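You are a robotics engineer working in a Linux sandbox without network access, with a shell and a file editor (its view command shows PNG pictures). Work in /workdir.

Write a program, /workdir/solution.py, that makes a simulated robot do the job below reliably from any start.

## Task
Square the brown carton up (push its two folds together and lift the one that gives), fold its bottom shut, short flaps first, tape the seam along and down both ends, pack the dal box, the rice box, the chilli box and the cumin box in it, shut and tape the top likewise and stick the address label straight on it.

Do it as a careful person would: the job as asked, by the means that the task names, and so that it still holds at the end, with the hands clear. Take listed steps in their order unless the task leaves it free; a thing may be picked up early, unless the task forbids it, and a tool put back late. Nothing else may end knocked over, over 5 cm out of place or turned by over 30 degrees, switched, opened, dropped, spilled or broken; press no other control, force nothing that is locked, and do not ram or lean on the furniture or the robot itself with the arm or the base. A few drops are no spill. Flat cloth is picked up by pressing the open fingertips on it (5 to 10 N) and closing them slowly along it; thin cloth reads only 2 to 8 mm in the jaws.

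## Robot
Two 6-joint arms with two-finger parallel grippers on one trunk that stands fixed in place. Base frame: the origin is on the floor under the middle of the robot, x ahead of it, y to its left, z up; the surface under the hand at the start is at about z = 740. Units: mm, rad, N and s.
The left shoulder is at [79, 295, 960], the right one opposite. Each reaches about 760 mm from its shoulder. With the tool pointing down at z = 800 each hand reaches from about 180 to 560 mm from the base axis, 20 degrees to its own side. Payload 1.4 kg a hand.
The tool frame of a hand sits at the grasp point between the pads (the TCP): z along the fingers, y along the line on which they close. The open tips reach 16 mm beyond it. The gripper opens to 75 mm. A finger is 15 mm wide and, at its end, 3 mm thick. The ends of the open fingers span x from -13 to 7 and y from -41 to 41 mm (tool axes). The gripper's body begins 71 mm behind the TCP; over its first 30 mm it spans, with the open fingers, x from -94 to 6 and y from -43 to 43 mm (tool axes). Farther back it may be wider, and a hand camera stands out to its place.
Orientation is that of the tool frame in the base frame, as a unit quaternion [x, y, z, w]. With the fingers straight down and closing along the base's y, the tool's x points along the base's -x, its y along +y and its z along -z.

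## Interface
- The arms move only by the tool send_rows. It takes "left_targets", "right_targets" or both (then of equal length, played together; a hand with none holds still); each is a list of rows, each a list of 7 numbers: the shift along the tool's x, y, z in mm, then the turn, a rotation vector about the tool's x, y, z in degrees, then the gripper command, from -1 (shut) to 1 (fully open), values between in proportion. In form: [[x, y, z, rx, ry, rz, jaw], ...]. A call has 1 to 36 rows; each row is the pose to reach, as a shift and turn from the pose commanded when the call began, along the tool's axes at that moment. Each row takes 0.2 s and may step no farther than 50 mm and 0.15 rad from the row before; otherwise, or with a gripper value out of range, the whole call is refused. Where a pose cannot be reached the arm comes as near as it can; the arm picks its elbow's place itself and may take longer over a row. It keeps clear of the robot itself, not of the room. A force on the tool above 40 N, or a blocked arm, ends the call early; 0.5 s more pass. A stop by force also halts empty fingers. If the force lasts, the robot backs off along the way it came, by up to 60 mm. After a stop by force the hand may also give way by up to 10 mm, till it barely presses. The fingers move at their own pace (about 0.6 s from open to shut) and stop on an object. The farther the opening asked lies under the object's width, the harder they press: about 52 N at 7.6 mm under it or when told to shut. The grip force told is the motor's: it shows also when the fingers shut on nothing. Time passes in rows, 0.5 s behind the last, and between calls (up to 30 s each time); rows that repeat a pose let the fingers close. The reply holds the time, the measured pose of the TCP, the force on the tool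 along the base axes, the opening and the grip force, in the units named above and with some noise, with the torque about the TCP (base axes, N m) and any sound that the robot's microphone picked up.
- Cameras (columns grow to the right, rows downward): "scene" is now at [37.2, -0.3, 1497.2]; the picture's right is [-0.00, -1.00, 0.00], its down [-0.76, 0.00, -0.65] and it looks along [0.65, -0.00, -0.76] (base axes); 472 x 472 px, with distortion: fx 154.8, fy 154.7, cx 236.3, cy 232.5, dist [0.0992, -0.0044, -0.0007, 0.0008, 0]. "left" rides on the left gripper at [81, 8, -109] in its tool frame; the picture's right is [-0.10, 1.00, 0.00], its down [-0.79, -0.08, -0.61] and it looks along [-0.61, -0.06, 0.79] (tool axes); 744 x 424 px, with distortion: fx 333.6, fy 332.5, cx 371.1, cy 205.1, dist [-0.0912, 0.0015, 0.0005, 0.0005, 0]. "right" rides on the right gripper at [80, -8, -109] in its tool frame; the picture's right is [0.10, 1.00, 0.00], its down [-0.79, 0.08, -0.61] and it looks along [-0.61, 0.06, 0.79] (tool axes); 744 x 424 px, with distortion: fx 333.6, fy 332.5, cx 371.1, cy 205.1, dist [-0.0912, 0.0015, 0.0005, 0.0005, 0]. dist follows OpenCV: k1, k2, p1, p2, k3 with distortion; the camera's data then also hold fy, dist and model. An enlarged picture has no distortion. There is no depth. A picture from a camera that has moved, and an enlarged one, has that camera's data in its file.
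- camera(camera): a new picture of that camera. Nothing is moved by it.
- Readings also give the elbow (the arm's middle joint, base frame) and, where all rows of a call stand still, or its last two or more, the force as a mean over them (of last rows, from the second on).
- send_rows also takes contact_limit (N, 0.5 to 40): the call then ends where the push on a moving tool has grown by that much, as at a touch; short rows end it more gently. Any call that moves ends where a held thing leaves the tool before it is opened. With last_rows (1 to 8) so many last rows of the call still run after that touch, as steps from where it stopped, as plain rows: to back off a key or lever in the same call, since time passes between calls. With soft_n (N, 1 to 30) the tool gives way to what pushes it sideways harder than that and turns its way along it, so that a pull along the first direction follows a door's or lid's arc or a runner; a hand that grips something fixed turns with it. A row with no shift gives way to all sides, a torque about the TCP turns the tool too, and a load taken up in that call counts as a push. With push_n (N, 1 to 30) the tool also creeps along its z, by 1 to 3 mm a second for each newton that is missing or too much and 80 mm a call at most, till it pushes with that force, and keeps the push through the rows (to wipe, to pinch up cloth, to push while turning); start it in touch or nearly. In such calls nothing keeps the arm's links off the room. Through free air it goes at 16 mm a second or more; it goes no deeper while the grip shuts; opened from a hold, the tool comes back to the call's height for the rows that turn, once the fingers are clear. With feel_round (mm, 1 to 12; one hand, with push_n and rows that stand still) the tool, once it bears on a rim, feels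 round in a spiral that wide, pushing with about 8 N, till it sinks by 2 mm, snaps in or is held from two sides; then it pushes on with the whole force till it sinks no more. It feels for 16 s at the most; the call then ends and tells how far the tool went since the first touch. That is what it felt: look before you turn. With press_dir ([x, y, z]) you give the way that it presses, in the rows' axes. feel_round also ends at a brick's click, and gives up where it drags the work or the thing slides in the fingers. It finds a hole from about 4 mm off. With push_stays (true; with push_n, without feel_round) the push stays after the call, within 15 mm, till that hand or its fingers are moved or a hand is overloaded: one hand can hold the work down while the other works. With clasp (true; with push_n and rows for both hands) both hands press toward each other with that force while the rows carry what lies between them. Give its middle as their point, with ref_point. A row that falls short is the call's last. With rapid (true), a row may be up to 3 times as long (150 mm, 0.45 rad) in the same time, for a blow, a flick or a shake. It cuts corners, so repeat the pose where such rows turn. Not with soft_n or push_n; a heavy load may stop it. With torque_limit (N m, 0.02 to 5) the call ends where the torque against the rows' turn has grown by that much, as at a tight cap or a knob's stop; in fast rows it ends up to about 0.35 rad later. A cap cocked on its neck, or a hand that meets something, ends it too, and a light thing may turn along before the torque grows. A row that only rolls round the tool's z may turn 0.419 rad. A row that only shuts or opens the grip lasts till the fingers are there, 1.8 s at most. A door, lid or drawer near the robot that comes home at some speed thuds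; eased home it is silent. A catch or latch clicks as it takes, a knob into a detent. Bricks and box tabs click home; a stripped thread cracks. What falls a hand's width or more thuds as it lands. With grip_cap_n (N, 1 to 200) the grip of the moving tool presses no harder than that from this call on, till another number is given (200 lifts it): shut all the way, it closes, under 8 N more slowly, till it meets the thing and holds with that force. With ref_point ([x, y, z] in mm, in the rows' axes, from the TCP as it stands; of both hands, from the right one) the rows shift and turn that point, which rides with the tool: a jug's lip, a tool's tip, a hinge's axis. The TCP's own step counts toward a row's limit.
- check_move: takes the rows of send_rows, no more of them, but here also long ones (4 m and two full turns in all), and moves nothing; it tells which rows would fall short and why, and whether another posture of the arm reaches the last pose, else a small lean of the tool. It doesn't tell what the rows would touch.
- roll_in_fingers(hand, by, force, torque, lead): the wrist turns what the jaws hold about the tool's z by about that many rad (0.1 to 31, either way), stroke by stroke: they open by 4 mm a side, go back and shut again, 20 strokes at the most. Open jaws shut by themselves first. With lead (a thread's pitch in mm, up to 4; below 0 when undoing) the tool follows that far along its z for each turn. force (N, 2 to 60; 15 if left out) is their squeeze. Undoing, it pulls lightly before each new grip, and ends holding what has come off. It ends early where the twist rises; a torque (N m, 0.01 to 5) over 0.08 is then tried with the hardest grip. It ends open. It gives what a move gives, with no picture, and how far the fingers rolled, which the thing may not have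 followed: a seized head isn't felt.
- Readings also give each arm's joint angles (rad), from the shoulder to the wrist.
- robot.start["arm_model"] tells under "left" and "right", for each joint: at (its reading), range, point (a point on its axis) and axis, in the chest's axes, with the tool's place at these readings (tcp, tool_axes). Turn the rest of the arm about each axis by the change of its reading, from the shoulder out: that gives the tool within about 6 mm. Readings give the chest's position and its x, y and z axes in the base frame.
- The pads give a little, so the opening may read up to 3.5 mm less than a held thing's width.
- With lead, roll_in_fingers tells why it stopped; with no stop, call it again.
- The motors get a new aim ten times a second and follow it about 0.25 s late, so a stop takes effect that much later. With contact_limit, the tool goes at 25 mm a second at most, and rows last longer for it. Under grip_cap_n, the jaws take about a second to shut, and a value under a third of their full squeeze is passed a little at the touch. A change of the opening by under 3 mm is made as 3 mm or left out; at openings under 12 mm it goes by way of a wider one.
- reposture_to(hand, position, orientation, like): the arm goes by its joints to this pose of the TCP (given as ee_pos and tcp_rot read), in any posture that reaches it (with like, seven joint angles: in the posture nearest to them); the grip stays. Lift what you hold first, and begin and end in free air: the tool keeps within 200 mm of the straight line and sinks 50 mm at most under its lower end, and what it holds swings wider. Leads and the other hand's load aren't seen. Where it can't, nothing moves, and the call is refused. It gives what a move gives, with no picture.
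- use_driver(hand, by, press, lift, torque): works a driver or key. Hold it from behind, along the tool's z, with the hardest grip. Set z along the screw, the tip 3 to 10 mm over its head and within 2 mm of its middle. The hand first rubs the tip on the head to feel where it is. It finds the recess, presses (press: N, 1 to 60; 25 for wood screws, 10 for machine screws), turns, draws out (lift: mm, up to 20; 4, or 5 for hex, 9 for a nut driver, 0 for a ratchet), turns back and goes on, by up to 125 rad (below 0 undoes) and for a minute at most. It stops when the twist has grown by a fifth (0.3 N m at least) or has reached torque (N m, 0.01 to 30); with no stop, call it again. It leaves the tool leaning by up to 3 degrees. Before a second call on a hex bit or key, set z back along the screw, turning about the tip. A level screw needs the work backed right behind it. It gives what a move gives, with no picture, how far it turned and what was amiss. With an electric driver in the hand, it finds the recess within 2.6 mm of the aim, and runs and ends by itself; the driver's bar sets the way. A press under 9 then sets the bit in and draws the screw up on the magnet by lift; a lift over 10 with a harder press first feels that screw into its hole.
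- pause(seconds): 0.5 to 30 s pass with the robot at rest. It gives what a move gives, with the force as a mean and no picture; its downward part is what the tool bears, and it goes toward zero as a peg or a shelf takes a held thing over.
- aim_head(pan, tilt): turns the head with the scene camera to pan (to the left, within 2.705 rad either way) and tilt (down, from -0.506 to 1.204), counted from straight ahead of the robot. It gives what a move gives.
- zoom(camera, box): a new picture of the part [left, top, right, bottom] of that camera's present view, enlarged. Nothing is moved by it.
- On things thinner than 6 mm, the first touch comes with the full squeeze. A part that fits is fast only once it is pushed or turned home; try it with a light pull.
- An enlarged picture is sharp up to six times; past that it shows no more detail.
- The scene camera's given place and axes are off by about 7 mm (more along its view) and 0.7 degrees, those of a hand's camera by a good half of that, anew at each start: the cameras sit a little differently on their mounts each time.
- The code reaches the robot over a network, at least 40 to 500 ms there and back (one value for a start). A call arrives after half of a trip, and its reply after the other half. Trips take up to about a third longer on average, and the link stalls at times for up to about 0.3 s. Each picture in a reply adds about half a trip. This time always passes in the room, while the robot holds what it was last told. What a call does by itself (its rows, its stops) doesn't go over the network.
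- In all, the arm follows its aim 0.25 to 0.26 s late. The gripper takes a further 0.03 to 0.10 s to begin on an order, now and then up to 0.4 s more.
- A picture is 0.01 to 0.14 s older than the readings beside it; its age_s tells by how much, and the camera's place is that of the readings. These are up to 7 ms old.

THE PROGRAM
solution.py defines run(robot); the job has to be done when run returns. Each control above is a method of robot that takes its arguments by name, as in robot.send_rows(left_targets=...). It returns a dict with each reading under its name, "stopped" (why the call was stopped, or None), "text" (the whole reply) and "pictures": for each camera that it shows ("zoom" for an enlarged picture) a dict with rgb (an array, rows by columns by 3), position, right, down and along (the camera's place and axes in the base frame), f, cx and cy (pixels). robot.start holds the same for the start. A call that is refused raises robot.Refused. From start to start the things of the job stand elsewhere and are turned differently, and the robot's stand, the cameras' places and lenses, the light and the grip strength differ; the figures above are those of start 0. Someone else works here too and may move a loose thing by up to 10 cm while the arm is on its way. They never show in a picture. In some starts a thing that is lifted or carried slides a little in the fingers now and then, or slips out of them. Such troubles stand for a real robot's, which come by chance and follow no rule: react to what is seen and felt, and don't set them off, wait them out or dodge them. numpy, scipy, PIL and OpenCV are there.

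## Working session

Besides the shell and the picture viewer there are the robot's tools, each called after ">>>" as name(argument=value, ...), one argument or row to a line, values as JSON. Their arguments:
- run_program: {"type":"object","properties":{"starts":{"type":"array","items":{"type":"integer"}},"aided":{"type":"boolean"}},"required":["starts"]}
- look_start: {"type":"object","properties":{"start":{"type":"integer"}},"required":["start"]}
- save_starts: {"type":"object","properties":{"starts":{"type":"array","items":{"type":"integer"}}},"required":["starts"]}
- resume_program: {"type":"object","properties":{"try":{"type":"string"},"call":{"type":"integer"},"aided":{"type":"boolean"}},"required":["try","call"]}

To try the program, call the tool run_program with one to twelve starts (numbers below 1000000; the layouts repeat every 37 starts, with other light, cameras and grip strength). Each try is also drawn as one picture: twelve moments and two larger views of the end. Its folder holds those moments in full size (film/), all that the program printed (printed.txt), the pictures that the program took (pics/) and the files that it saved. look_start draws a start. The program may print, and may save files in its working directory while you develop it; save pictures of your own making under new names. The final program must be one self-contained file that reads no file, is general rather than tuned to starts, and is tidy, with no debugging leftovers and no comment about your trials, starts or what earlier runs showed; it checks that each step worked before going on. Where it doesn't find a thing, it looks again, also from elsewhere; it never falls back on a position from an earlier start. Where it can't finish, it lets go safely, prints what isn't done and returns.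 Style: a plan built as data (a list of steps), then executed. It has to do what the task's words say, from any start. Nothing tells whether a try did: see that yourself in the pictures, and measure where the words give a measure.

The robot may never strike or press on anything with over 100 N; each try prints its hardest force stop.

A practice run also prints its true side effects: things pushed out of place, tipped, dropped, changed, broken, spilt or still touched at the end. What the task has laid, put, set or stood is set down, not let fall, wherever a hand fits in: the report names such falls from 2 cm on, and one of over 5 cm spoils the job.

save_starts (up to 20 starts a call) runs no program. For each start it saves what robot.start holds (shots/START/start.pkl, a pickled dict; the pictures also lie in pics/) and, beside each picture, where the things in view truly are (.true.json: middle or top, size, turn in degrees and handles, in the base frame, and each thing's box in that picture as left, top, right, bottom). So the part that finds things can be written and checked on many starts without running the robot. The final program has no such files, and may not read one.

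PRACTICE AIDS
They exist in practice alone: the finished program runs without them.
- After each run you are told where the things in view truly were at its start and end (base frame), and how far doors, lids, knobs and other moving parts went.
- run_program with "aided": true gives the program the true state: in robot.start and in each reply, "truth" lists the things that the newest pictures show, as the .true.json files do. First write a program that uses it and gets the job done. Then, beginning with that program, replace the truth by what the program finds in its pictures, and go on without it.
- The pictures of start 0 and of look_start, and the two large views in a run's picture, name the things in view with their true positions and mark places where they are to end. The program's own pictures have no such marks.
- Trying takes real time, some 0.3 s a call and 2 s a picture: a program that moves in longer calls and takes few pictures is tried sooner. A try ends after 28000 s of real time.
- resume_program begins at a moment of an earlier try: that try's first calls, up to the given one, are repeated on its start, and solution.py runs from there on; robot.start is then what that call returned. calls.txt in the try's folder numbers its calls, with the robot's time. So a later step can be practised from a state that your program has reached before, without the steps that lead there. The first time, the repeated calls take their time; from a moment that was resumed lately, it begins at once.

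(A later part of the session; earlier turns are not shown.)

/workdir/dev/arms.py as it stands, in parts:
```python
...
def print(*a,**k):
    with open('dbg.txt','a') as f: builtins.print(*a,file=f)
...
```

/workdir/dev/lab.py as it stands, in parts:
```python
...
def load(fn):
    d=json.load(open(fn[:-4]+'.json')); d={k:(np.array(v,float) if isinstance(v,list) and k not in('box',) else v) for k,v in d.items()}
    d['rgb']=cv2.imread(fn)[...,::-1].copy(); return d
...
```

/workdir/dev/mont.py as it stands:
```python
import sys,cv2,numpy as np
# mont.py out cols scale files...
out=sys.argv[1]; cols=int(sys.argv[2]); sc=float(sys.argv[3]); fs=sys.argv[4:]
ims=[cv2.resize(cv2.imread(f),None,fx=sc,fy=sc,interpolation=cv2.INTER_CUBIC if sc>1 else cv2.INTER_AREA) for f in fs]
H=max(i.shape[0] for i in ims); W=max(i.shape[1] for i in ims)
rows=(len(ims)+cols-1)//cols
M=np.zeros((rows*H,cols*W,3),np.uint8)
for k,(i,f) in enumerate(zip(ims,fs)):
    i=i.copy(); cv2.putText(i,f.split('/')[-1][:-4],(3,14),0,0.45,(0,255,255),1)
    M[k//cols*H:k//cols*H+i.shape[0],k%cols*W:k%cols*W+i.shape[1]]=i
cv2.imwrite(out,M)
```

>>> run_program(
  starts=[0,7,13,24],
  aided=true,
)

```text
start 0: the program ran to its end; ended at 623 s after 260 calls; force stops 0; side effects: none; picture: runs/068_start0/film.png
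truly, at the start (base frame, mm): dal box middle [422.0, 170.0, 773.0], turned 120.0 degrees; brown carton inside top [420.0, -44.0, 828.0], turned -83.0 degrees; rice box middle [521.0, 297.0, 773.0], turned 52.0 degrees; chilli box middle [383.0, 316.0, 770.0], turned 91.0 degrees; cumin box middle [666.0, 181.0, 770.0], turned -6.0 degrees; address label middle [777.0, -377.0, 815.0], turned -111.0 degrees; brown carton front bottom flap middle [371.0, -51.0, 742.0], turned to 0.0 degrees (shut 90.0, open 0.0); brown carton left bottom flap middle [371.0, -15.0, 749.0], turned to 0.0 degrees (shut 90.0, open 0.0); brown carton back bottom flap middle [393.0, -219.0, 752.0], turned to 0.0 degrees (shut 90.0, open 0.0); brown carton left wall middle [460.0, -4.0, 749.0], turned to 2.0 degrees (shut 90.0, open 0.0); brown carton back wall middle [486.0, -207.0, 752.0], turned to 178.0 degrees (shut 90.0, open 0.0); brown carton front top flap middle [557.0, -27.0, 742.0], turned to 0.0 degrees (shut 90.0, open 0.0); brown carton left top flap middle [549.0, 7.0, 749.0], turned to 0.0 degrees (shut 90.0, open 0.0); brown carton back top flap middle [579.0, -196.0, 752.0], turned to 0.0 degrees (shut 90.0, open 0.0)
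truly, at the end (base frame, mm): brown carton middle [381.0, 38.0, 792.0], turned 90.0 degrees; dal box middle [712.0, 111.0, 773.0], turned -71.0 degrees; brown carton inside top [468.0, 38.0, 748.0], turned 90.0 degrees; rice box middle [659.0, 246.0, 773.0], turned 95.0 degrees; chilli box middle [519.0, 414.0, 770.0], turned 0.0 degrees; cumin box middle [617.0, 361.0, 770.0], turned -85.0 degrees; address label middle [777.0, -377.0, 815.0], turned -111.0 degrees; red tape gun middle [433.0, -519.0, 769.0], turned -96.0 degrees
truly, parts that move: brown carton front bottom flap turns from 90 (shut) to 0 (open) degrees: 0 at the start, -1.3 to 90.3 on the way, 90.3 at the end; brown carton left bottom flap turns from 90 (shut) to 0 (open) degrees: 0 at the start, 0 to 151.1 on the way, 90 at the end; brown carton back bottom flap turns from 90 (shut) to 0 (open) degrees: 0 at the start, -1.4 to 90.4 on the way, 90.3 at the end; brown carton left wall turns from 90 (shut) to 0 (open) degrees: 2 at the start, 2 to 135 on the way, 87.8 at the end; brown carton back wall turns from 90 (shut) to 0 (open) degrees: 178 at the start, 45 to 178 on the way, 92.2 at the end; brown carton front top flap turns from 90 (shut) to 0 (open) degrees: 0 at the start, -1.8 to 3 on the way, 1.1 at the end; brown carton left top flap turns from 90 (shut) to 0 (open) degrees: 0 at the start, 0 to 0.8 on the way, 0.8 at the end; brown carton back top flap turns from 90 (shut) to 0 (open) degrees: 0 at the start, -0.4 to 3.8 on the way, -0.3 at the end

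start 7: the program ran to its end; ended at 415 s after 175 calls; force stops 0; side effects: none; picture: runs/068_start7/film.png
truly, at the start (base frame, mm): dal box middle [325.0, 212.0, 773.0], turned 136.0 degrees; brown carton inside top [411.0, -1.0, 828.0], turned -85.0 degrees; rice box middle [560.0, 304.0, 773.0], turned 102.0 degrees; chilli box middle [635.0, 34.0, 770.0], turned -93.0 degrees; cumin box middle [468.0, 210.0, 770.0], turned 0.0 degrees; address label middle [659.0, -411.0, 815.0], turned -89.0 degrees; brown carton back bottom flap middle [378.0, -175.0, 752.0], turned to 0.0 degrees (shut 90.0, open 0.0); brown carton front bottom flap middle [362.0, -6.0, 742.0], turned to 0.0 degrees (shut 90.0, open 0.0); brown carton back wall middle [471.0, -166.0, 752.0], turned to 178.0 degrees (shut 90.0, open 0.0); brown carton left bottom flap middle [362.0, 30.0, 749.0], turned to 0.0 degrees (shut 90.0, open 0.0); brown carton left wall middle [452.0, 38.0, 749.0], turned to 2.0 degrees (shut 90.0, open 0.0); brown carton back top flap middle [565.0, -157.0, 752.0], turned to 0.0 degrees (shut 90.0, open 0.0); brown carton front top flap middle [549.0, 12.0, 742.0], turned to 0.0 degrees (shut 90.0, open 0.0); brown carton left top flap middle [541.0, 47.0, 749.0], turned to 0.0 degrees (shut 90.0, open 0.0); red tape gun middle [436.0, -494.0, 769.0], turned 12.0 degrees
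truly, at the end (base frame, mm): brown carton middle [449.0, 233.0, 742.0], turned -80.0 degrees; dal box middle [307.0, 380.0, 773.0], turned 163.0 degrees; brown carton inside top [405.0, 225.0, 828.0], turned -80.0 degrees; rice box middle [650.0, 323.0, 773.0], turned -89.0 degrees; chilli box middle [608.0, 425.0, 770.0], turned -178.0 degrees; cumin box middle [462.0, 443.0, 770.0], turned 1.0 degrees; address label middle [659.0, -411.0, 815.0], turned -89.0 degrees; brown carton left bottom flap middle [354.0, 251.0, 748.0], turned to 0.2 degrees (shut 90.0, open 0.0); brown carton left wall middle [442.0, 267.0, 749.0], turned to 2.0 degrees (shut 90.0, open 0.0); brown carton front bottom flap middle [356.0, 216.0, 742.0], turned to 0.0 degrees (shut 90.0, open 0.0); red tape gun middle [440.0, 167.0, 783.0], turned 105.0 degrees; brown carton left top flap middle [531.0, 283.0, 748.0], turned to 0.2 degrees (shut 90.0, open 0.0); brown carton front top flap middle [541.0, 249.0, 742.0], turned to 0.0 degrees (shut 90.0, open 0.0); brown carton back bottom flap middle [386.0, 49.0, 752.0], turned to -0.1 degrees (shut 90.0, open 0.0); brown carton back wall middle [478.0, 65.0, 752.0], turned to 178.0 degrees (shut 90.0, open 0.0); brown carton back top flap middle [571.0, 82.0, 751.0], turned to 0.2 degrees (shut 90.0, open 0.0)
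truly, parts that move: brown carton back bottom flap turns from 90 (shut) to 0 (open) degrees: 0 at the start, -0.1 to 0.4 on the way, -0.1 at the end; brown carton front bottom flap turns from 90 (shut) to 0 (open) degrees: 0 at the start, 0 to 0.4 on the way, 0 at the end; brown carton back wall turns from 90 (shut) to 0 (open) degrees: 178 at the start, 165.2 to 178 on the way, 178 at the end; brown carton left bottom flap turns from 90 (shut) to 0 (open) degrees: 0 at the start, 0 to 0.3 on the way, 0.2 at the end; brown carton left wall turns from 90 (shut) to 0 (open) degrees: 2 at the start, 2 to 14.8 on the way, 2 at the end; brown carton back top flap turns from 90 (shut) to 0 (open) degrees: 0 at the start, 0 to 0.4 on the way, 0.2 at the end; brown carton front top flap turns from 90 (shut) to 0 (open) degrees: 0 at the start, 0 to 0.3 on the way, 0 at the end; brown carton left top flap turns from 90 (shut) to 0 (open) degrees: 0 at the start, 0 to 0.2 on the way, 0.2 at the end

start 13: the program ran to its end; ended at 419 s after 175 calls; force stops 0; side effects: kit carton back bottom is still touched; kit carton front bottom is still touched; picture: runs/068_start13/film.png
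truly, at the start (base frame, mm): brown carton middle [325.0, -120.0, 742.0], turned -84.0 degrees; dal box middle [245.0, 145.0, 773.0], turned -52.0 degrees; brown carton inside top [281.0, -124.0, 828.0], turned -84.0 degrees; rice box middle [417.0, 166.0, 773.0], turned -124.0 degrees; chilli box middle [527.0, 24.0, 770.0], turned -130.0 degrees; cumin box middle [512.0, 305.0, 770.0], turned -153.0 degrees; address label middle [612.0, -475.0, 815.0], turned -94.0 degrees; brown carton back wall middle [343.0, -288.0, 752.0], turned to 178.0 degrees (shut 90.0, open 0.0); brown carton back bottom flap middle [250.0, -299.0, 752.0], turned to 0.0 degrees (shut 90.0, open 0.0); brown carton back top flap middle [437.0, -278.0, 752.0], turned to 0.0 degrees (shut 90.0, open 0.0); brown carton left wall middle [321.0, -85.0, 749.0], turned to 2.0 degrees (shut 90.0, open 0.0); brown carton front bottom flap middle [232.0, -130.0, 742.0], turned to 0.0 degrees (shut 90.0, open 0.0); brown carton front top flap middle [418.0, -109.0, 742.0], turned to 0.0 degrees (shut 90.0, open 0.0); brown carton left bottom flap middle [232.0, -94.0, 749.0], turned to 0.0 degrees (shut 90.0, open 0.0); brown carton left top flap middle [411.0, -75.0, 749.0], turned to 0.0 degrees (shut 90.0, open 0.0); red tape gun middle [383.0, -585.0, 769.0], turned 3.0 degrees
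truly, at the end (base frame, mm): brown carton middle [370.0, 40.0, 876.0], turned -88.0 degrees; dal box middle [611.0, 356.0, 773.0], turned -85.0 degrees; brown carton inside top [456.0, 44.0, 921.0], turned -88.0 degrees; rice box middle [657.0, 234.0, 773.0], turned 95.0 degrees; chilli box middle [261.0, 172.0, 770.0], turned -45.0 degrees; cumin box middle [267.0, 381.0, 770.0], turned -85.0 degrees; address label middle [612.0, -475.0, 815.0], turned -94.0 degrees; brown carton left bottom flap middle [452.0, 120.0, 923.0], turned to 89.7 degrees (shut 90.0, open 0.0); brown carton front bottom flap middle [410.0, 42.0, 943.0], turned to 67.9 degrees (shut 90.0, open 0.0); brown carton back bottom flap middle [502.0, 40.0, 939.0], turned to 74.3 degrees (shut 90.0, open 0.0); brown carton left wall middle [452.0, 163.0, 876.0], turned to 87.9 degrees (shut 90.0, open 0.0); brown carton right bottom flap middle [461.0, -38.0, 921.0], turned to 92.4 degrees (shut 90.0, open 0.0); brown carton left top flap middle [452.0, 163.0, 787.0], turned to 0.0 degrees (shut 90.0, open 0.0); brown carton front top flap middle [370.0, 40.0, 783.0], turned to 0.5 degrees (shut 90.0, open 0.0); leaflet middle [750.0, -141.0, 873.0], turned -87.0 degrees; red tape gun middle [573.0, -291.0, 793.0], turned 88.0 degrees
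truly, parts that move: brown carton back wall turns from 90 (shut) to 0 (open) degrees: 178 at the start, 45 to 178 on the way, 92.1 at the end; brown carton back bottom flap turns from 90 (shut) to 0 (open) degrees: 0 at the start, -1.5 to 90.3 on the way, 74.3 at the end; brown carton back top flap turns from 90 (shut) to 0 (open) degrees: 0 at the start, 0 to 2.9 on the way, 2.9 at the end; brown carton left wall turns from 90 (shut) to 0 (open) degrees: 2 at the start, 2 to 135 on the way, 87.9 at the end; brown carton front bottom flap turns from 90 (shut) to 0 (open) degrees: 0 at the start, -1.5 to 90.3 on the way, 67.9 at the end; brown carton front top flap turns from 90 (shut) to 0 (open) degrees: 0 at the start, -1.1 to 3.4 on the way, 0.5 at the end; brown carton left bottom flap turns from 90 (shut) to 0 (open) degrees: 0 at the start, 0 to 147.5 on the way, 89.7 at the end; brown carton left top flap turns from 90 (shut) to 0 (open) degrees: 0 at the start, 0 to 0 on the way, 0 at the end

start 24: the program ran to its end; ended at 948 s after 387 calls; force stops 1, the hardest at 40 N; side effects: kit carton back top is still touched; kit carton front top is still touched; picture: runs/068_start24/film.png
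truly, at the start (base frame, mm): dal box middle [260.0, 369.0, 773.0], turned 92.0 degrees; brown carton inside top [417.0, 160.0, 828.0], turned -80.0 degrees; rice box middle [361.0, 415.0, 773.0], turned -115.0 degrees; chilli box middle [504.0, 368.0, 770.0], turned -142.0 degrees; cumin box middle [663.0, 381.0, 770.0], turned -92.0 degrees; address label middle [637.0, -240.0, 815.0], turned -106.0 degrees; brown carton back bottom flap middle [397.0, -15.0, 752.0], turned to 0.0 degrees (shut 90.0, open 0.0); brown carton left bottom flap middle [367.0, 187.0, 749.0], turned to 0.0 degrees (shut 90.0, open 0.0); brown carton front bottom flap middle [369.0, 152.0, 742.0], turned to 0.0 degrees (shut 90.0, open 0.0); brown carton back wall middle [490.0, 0.0, 752.0], turned to 178.0 degrees (shut 90.0, open 0.0); brown carton left wall middle [455.0, 202.0, 749.0], turned to 2.0 degrees (shut 90.0, open 0.0); brown carton left top flap middle [544.0, 217.0, 749.0], turned to 0.0 degrees (shut 90.0, open 0.0); brown carton back top flap middle [582.0, 16.0, 752.0], turned to 0.0 degrees (shut 90.0, open 0.0); brown carton front top flap middle [554.0, 183.0, 742.0], turned to 0.0 degrees (shut 90.0, open 0.0); red tape gun middle [393.0, -345.0, 769.0], turned 4.0 degrees
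truly, at the end (base frame, mm): brown carton middle [420.0, 79.0, 792.0], turned 85.0 degrees; dal box middle [539.0, 91.0, 779.0], turned -108.0 degrees; rice box middle [478.0, 101.0, 780.0], turned 80.0 degrees; chilli box middle [527.0, -5.0, 777.0], turned 80.0 degrees; cumin box middle [468.0, -1.0, 777.0], turned -102.0 degrees; address label middle [637.0, -240.0, 815.0], turned -106.0 degrees; brown carton right wall middle [517.0, 192.0, 792.0], turned to 90.0 degrees (shut 90.0, open 0.0); brown carton right top flap middle [514.0, 154.0, 858.0], turned to 63.9 degrees (shut 90.0, open 0.0); brown carton left wall middle [495.0, -50.0, 792.0], turned to 90.0 degrees (shut 90.0, open 0.0); brown carton left top flap middle [499.0, -11.0, 857.0], turned to 65.8 degrees (shut 90.0, open 0.0); brown carton back wall middle [593.0, 63.0, 792.0], turned to 90.0 degrees (shut 90.0, open 0.0); brown carton back top flap middle [592.0, 63.0, 886.0], turned to 1.2 degrees (shut 90.0, open 0.0); brown carton front top flap middle [421.0, 79.0, 886.0], turned to 1.2 degrees (shut 90.0, open 0.0); brown carton front bottom flap middle [463.0, 75.0, 742.0], turned to 90.0 degrees (shut 90.0, open 0.0); leaflet middle [738.0, 61.0, 873.0], turned -89.0 degrees; label feeder middle [662.0, -247.0, 777.0], turned -106.0 degrees
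truly, parts that move: brown carton back bottom flap turns from 90 (shut) to 0 (open) degrees: 0 at the start, -1.5 to 90.3 on the way, 90 at the end; brown carton left bottom flap turns from 90 (shut) to 0 (open) degrees: 0 at the start, 0 to 149.6 on the way, 89.8 at the end; brown carton front bottom flap turns from 90 (shut) to 0 (open) degrees: 0 at the start, -1.5 to 90.3 on the way, 90 at the end; brown carton back wall turns from 90 (shut) to 0 (open) degrees: 178 at the start, 45 to 178 on the way, 90 at the end; brown carton left wall turns from 90 (shut) to 0 (open) degrees: 2 at the start, 2 to 135 on the way, 90 at the end; brown carton left top flap turns from 90 (shut) to 0 (open) degrees: 0 at the start, -1.5 to 110.8 on the way, 65.8 at the end; brown carton back top flap turns from 90 (shut) to 0 (open) degrees: 0 at the start, -3.8 to 3.1 on the way, 1.2 at the end; brown carton front top flap turns from 90 (shut) to 0 (open) degrees: 0 at the start, -18.5 to 6.8 on the way, 1.2 at the end
```

```bash
cd /workdir; for s in 0 7 13 24; do echo "## $s"; grep -v 'heard: rip' runs/068_start$s/dbg.txt | tail -11 | sed 's/  */ /g; s/\[ /[/g; s/,None//; s/\.0\b//g; s/\. / /g; s/\.\]/]/g' | cut -c1-210; done
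```

```text
## 0
 dal [699, 110, 773] -87 0 guess [680 100 90]
at box t=574 l tip[701 113 784] e[4 0 7] F[-3 1 0] g75 
at box t=594 l tip[702 114 784] e[4 0 8] F[-4 2 1] g75 
at box t=612 l tip[700 108 788] e[6 0 11] F[-3 1 1] g75 i:([468,38,748],90) lw:87.8
^^^^^^^^^^^^^^^^^^^^^^^^^^^^^^^^^^^^^^
 File "solution.py", line 610, in move_box
 grip = self.take_box(name, [Grip(turn, 0, 0) for turn in (0, 180)])
 File "solution.py", line 606, in take_box
 raise Trouble('could not take the %s box' % name)
<run_path>.Trouble: could not take the dal box

## 7
 ## 403 right hand out of reach, approached as far as the arm can: row 1 (row 1: joint 3 at its end (1 is at the shoulder); short by 38 mm and 0.017 rad)
 ## 403 right hand out of reach, approached as far as the arm can: row 1 (row 1: joint 3 at its end (1 is at the shoulder); short by 11 mm and 0.035 rad)
 ## 404 right hand out of reach, approached as far as the arm can: row 2 (row 2: the arm is stretched; short by 7 mm and 0 rad)
 ## 406 heard: thud
 ## 407 right hand out of reach, approached as far as the arm can: row 1 (row 1: the arm is stretched; short by 12 mm and 0.017 rad)
 ## 415 stops so far: 1 stopped in row 35 (right hand): the arm was blocked; t
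^^^^^^^^
 File "solution.py", line 222, in send
 raise (Slipped if 'left the tool' in reply['stopped'] else Trouble)('a move ended early: ' + reply['stopped'])
<run_path>.Trouble: a move ended early: stopped in row 35 (right hand): the arm was blocked; the commanded pose is now the measured one

## 13
 ## 353 heard: thud stopped in row 24 (right hand): the held thing left the to
.py", line 1157, in run
 step(job, *args)
 ~~~~^^^^^^^^^^^^
 File "solution.py", line 888, in tape_half
 self.take_gun(True)
 ~~~~~~~~~~~~~^^^^^^
 File "solution.py", line 668, in take_gun
 raise Trouble('could not take the tape gun')
<run_path>.Trouble: could not take the tape gun

## 24
mid t=886 l tip[484 117 816] e[29 -18 40] F[-1 0 8] g66 | r tip[524 1 988] e[3 -53 -42] F[-3 -10 -2] g22 C:([410,71,792],97,90) ltf:65.8 rtf:106.6 ftf:-5.9
 roller true [-106 31] 791 err [63 -17 -6]
 gun [414, -458, 769] 38 0 guess [360 -500 38]
taped t=915 C:([410,72,792],97,90)
== 22 turn the carton round call 372 t=917
 carton top [496 83 97] guess [490 50 93]
 carton top [474 52 122] guess [448 41 135]
 ## 948 stops so far: 1, the hardest at 40 N stopped in row 16 (right hand): t
d if 'left the tool' in reply['stopped'] else Trouble)('a move ended early: ' + reply['stopped'])
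<run_path>.Trouble: a move ended early: stopped in row 16 (right hand): the force on the tool passed its limit at 40 N (the readings are from after the stop); the commanded pose is now the measured one
```

```bash
cd /workdir; f() { sed 's/  */ /g; s/\[ /[/g; s/,None//; s/\.0\b//g; s/\. / /g; s/\.\]/]/g' | cut -c1-190; }; echo "# 24"; grep -v 'heard: rip' runs/068_start24/dbg.txt | sed -n '/^== 14/,/^== 21/p' | grep -v 'at box' | f; echo "# 13";  grep -v 'heard: rip' runs/068_start13/dbg.txt | sed -n '/^== 9/,$p' | head -12 | f; echo "# 7"; grep -v 'heard: rip' runs/068_start7/dbg.txt | sed -n '/^== 2/,$p' | head -22 | f
```

```text
# 24
== 14 pack the dal box call 217 t=542
 carton open [439 36 97] guess [448 41 93]
above t=562 l tip[443 53 1027] e[-4 -2 -12] F[5 -4 0] g49 C:([353,25,792],97,90)
in t=570 l tip[462 68 788] e[0 -4 3] F[0 -1 2] g49 C:([353,25,792],97,90)
 packed dal [41 27] 780 -1 0
== 15 pack the rice box call 237 t=583
 rice [314, 467, 773] 180 0 guess [320 460 0]
above t=604 l tip[415 51 1032] e[-5 -1 -7] F[0 -1 -2] g49 C:([353,25,792],97,90)
 ## 611 the left forearm leant on something, up to 4 N
in t=611 l tip[409 60 789] e[1 -5 4] F[0 -1 2] g49 C:([353,25,792],97,90)
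 packed rice [32 -29] 780 -2 4
== 16 pack the chilli box call 257 t=624
above t=645 l tip[452 14 1030] e[-1 0 1] F[-1 1 -1] g44 C:([350,26,792],96,90)
in t=652 l tip[469 -4 783] e[-1 -1 3] F[-2 1 0] g44 C:([350,26,792],96,90)
 packed chilli [-64 25] 777 -2 0
== 17 pack the cumin box call 277 t=665
above t=688 l tip[423 12 1023] e[-1 1 -5] F[0 0 -2] g47 C:([350,26,792],96,90)
in t=696 l tip[414 -13 795] e[2 -4 14] F[-2 0 3] g47 C:([350,26,792],96,90)
 packed cumin [-70 -33] 777 -4 0
== 18 fold the short flaps of the top call 297 t=708
short t=730 l tip[435 94 833] e[16 -9 18] F[0 0 4] g0 | r tip[444 -24 836] e[12 13 22] F[-1 0 3] g0 C:([349,26,792],95,90) ltf:104.7 rtf:95.7
== 19 fold the long flaps of the top call 305 t=740
 ## 758 the right forearm leant on something, up to 12 N
bridge t=758 l tip[332 52 909] e[2 1 0] F[0 -1 0] g0 | r tip[442 75 816] e[26 16 54] F[-6 -1 7] g0 C:([349,29,792],95,90) ltf:109.6 rtf:57.2
 ## 762 the right forearm leant on something, up to 10 N
near t=762 l tip[365 63 866] e[-27 -15 -10] F[-7 0 1] g0 | r tip[447 76 814] e[31 18 53] F[1 -2 12] g0 C:([359,32,792],94,90) ltf:110.8 rtf:57.2 ftf:6.8
long t=772 l tip[379 73 823] e[12 -9 16] F[-3 2 4] g0 | r tip[460 -128 948] e[-1 1 -2] F[1 0 0] g0 C:([397,41,792],88,90) ltf:69.3 rtf:57.1
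long t=793 l tip[349 -2 830] e[2 0 1] F[0 0 0] g0 | r tip[461 14 835] e[14 5 30] F[4 -2 6] g0 C:([405,61,792],99,90) ltf:106.2 rtf:57 ftf:-5.2
== 20 hold the top down call 326 t=806
 carton top [490 74 98] guess [435 34 95]
 carton top [495 45 95] guess [448 41 93]
creased t=827 C:([409,37,792],95,90)
held t=839 l tip[478 98 816] e[60 -26 70] F[-1 0 14] g65 C:([404,45,792],93,90) ltf:65.8 rtf:106.7
== 21 tape one end and half the seam of the top call 341 t=840
# 13
== 9 tape one end and half the seam of the bottom call 130 t=334
 ## 353 heard: thud stopped in row 24 (right hand): the held thing left the to
.py", line 1157, in run
 step(job, *args)
 ~~~~^^^^^^^^^^^^
 File "solution.py", line 888, in tape_half
 self.take_gun(True)
 ~~~~~~~~~~~~~^^^^^^
 File "solution.py", line 668, in take_gun
 raise Trouble('could not take the tape gun')
<run_path>.Trouble: could not take the tape gun

# 7
== 2 lay the flat carton ready call 50 t=105
 carton flat [449 55 94] guess [447 66 93]
== 3 square the carton up call 59 t=124
prised t=136 l tip[441 175 740] e[12 26 -6] F[-1 9 2] g0 | r tip[460 -223 801] e[7 -37 -21] F[0 -10 0] g0 i:([405,60,836],-87) lw:12.7
bent t=148 l tip[428 313 900] e[-3 -1 -1] F[0 0 -1] g0 | r tip[440 31 844] e[-1 1 0] F[0 -1 1] g0 i:([421,257,828],-90)
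== 4 lay the tape gun ready call 70 t=156
== 5 stand the carton bottom up call 84 t=180
 carton tube [466 257 90] guess [450 40 94]
 carton tube [466 257 90] guess [448 41 93]
clasped t=211 l tip[461 351 840] e[4 3 4] F[0 0 1] g0 | r tip[438 163 852] e[-1 1 -3] F[-2 -2 2] g50 i:([415,241,828],-85) lw:2.6
 !! reach left 16 25 [432 216 901] [-13 31 122 40 4 -177] -58.8 ['run:1157', 'stand_up:815', 'roll_over:804']
 ## 212 left hand out of reach, approached as far as the arm can: row 5 (row 5: joint 4, 6 at its end (1 is at the shoulder); short by 12 mm and 0.035 rad)
 ## 213 left hand out of reach, approached as far as the arm can: row 1 (row 1: joint 4, 6 at its end (1 is at the shoulder); short by 2 mm and 0.087 rad)
rolled t=213 l tip[452 317 849] e[27 174 -72] F[0 1 1] g0 | r tip[435 119 867] e[0 180 -57] F[1 1 -2] g50 i:([413,230,828],-81) lw:2.9
 ## 214 left hand out of reach, approached as far as the arm can: row 1 (row 1: joint 4, 6 at its end (1 is at the shoulder); short by 5 mm and 0 rad)
down t=214 l tip[452 317 849] e[27 174 -22] F[0 1 -1] g0 | r tip[442 121 873] e[8 182 -1] F[-1 -1 1] g50 i:([413,230,828],-81) lw:2.9
 ## 215 left hand out of reach, approached as far as the arm can: row 1 (row 1: joint 4, 6 at its end (1 is at the shoulder); short by 5 mm and 0.017 rad)
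 ## 216 left hand out of reach, approached as far as the arm can: row 1 (row 1: joint 4 at its end (1 is at the shoulder); short by 23 mm and 0.035 rad)
 ## 216 left hand out of reach, approached as far as the arm can: row 1 (row 1: joint 4 at its end (1 is at the shoulder); short by 15 mm and 0.087 rad) right hand out of reach, approached a
 !! resync left [169 -228 -189]
 !! resync right [148 639 -163]
== 6 fold the short flaps of the bottom call 107 t=221
```

```bash
cd /workdir
ls runs/068_start13/film | tail -3; ls runs/068_start13/pics/*.png | tail -4; python3 - <<'EOF'
import json,glob
for f in sorted(glob.glob('/workdir/runs/068_start13/pics/*.true.json'))[-8:]:
    for t in json.load(open(f))['things']:
        if 'gun' in t['name']: print(f[-22:],{k:t[k] for k in t if k in('centre','yaw','tilt','handles')})
EOF
python3 dev/mont.py v/a.png 2 0.7 $(ls runs/068_start13/pics/*.png | tail -2)
```

```text
09_353s.png
10_387s.png
11_419s.png
runs/068_start13/pics/201_right.png
runs/068_start13/pics/202_scene.png
runs/068_start13/pics/208_zoom.png
runs/068_start13/pics/209_scene.png
```

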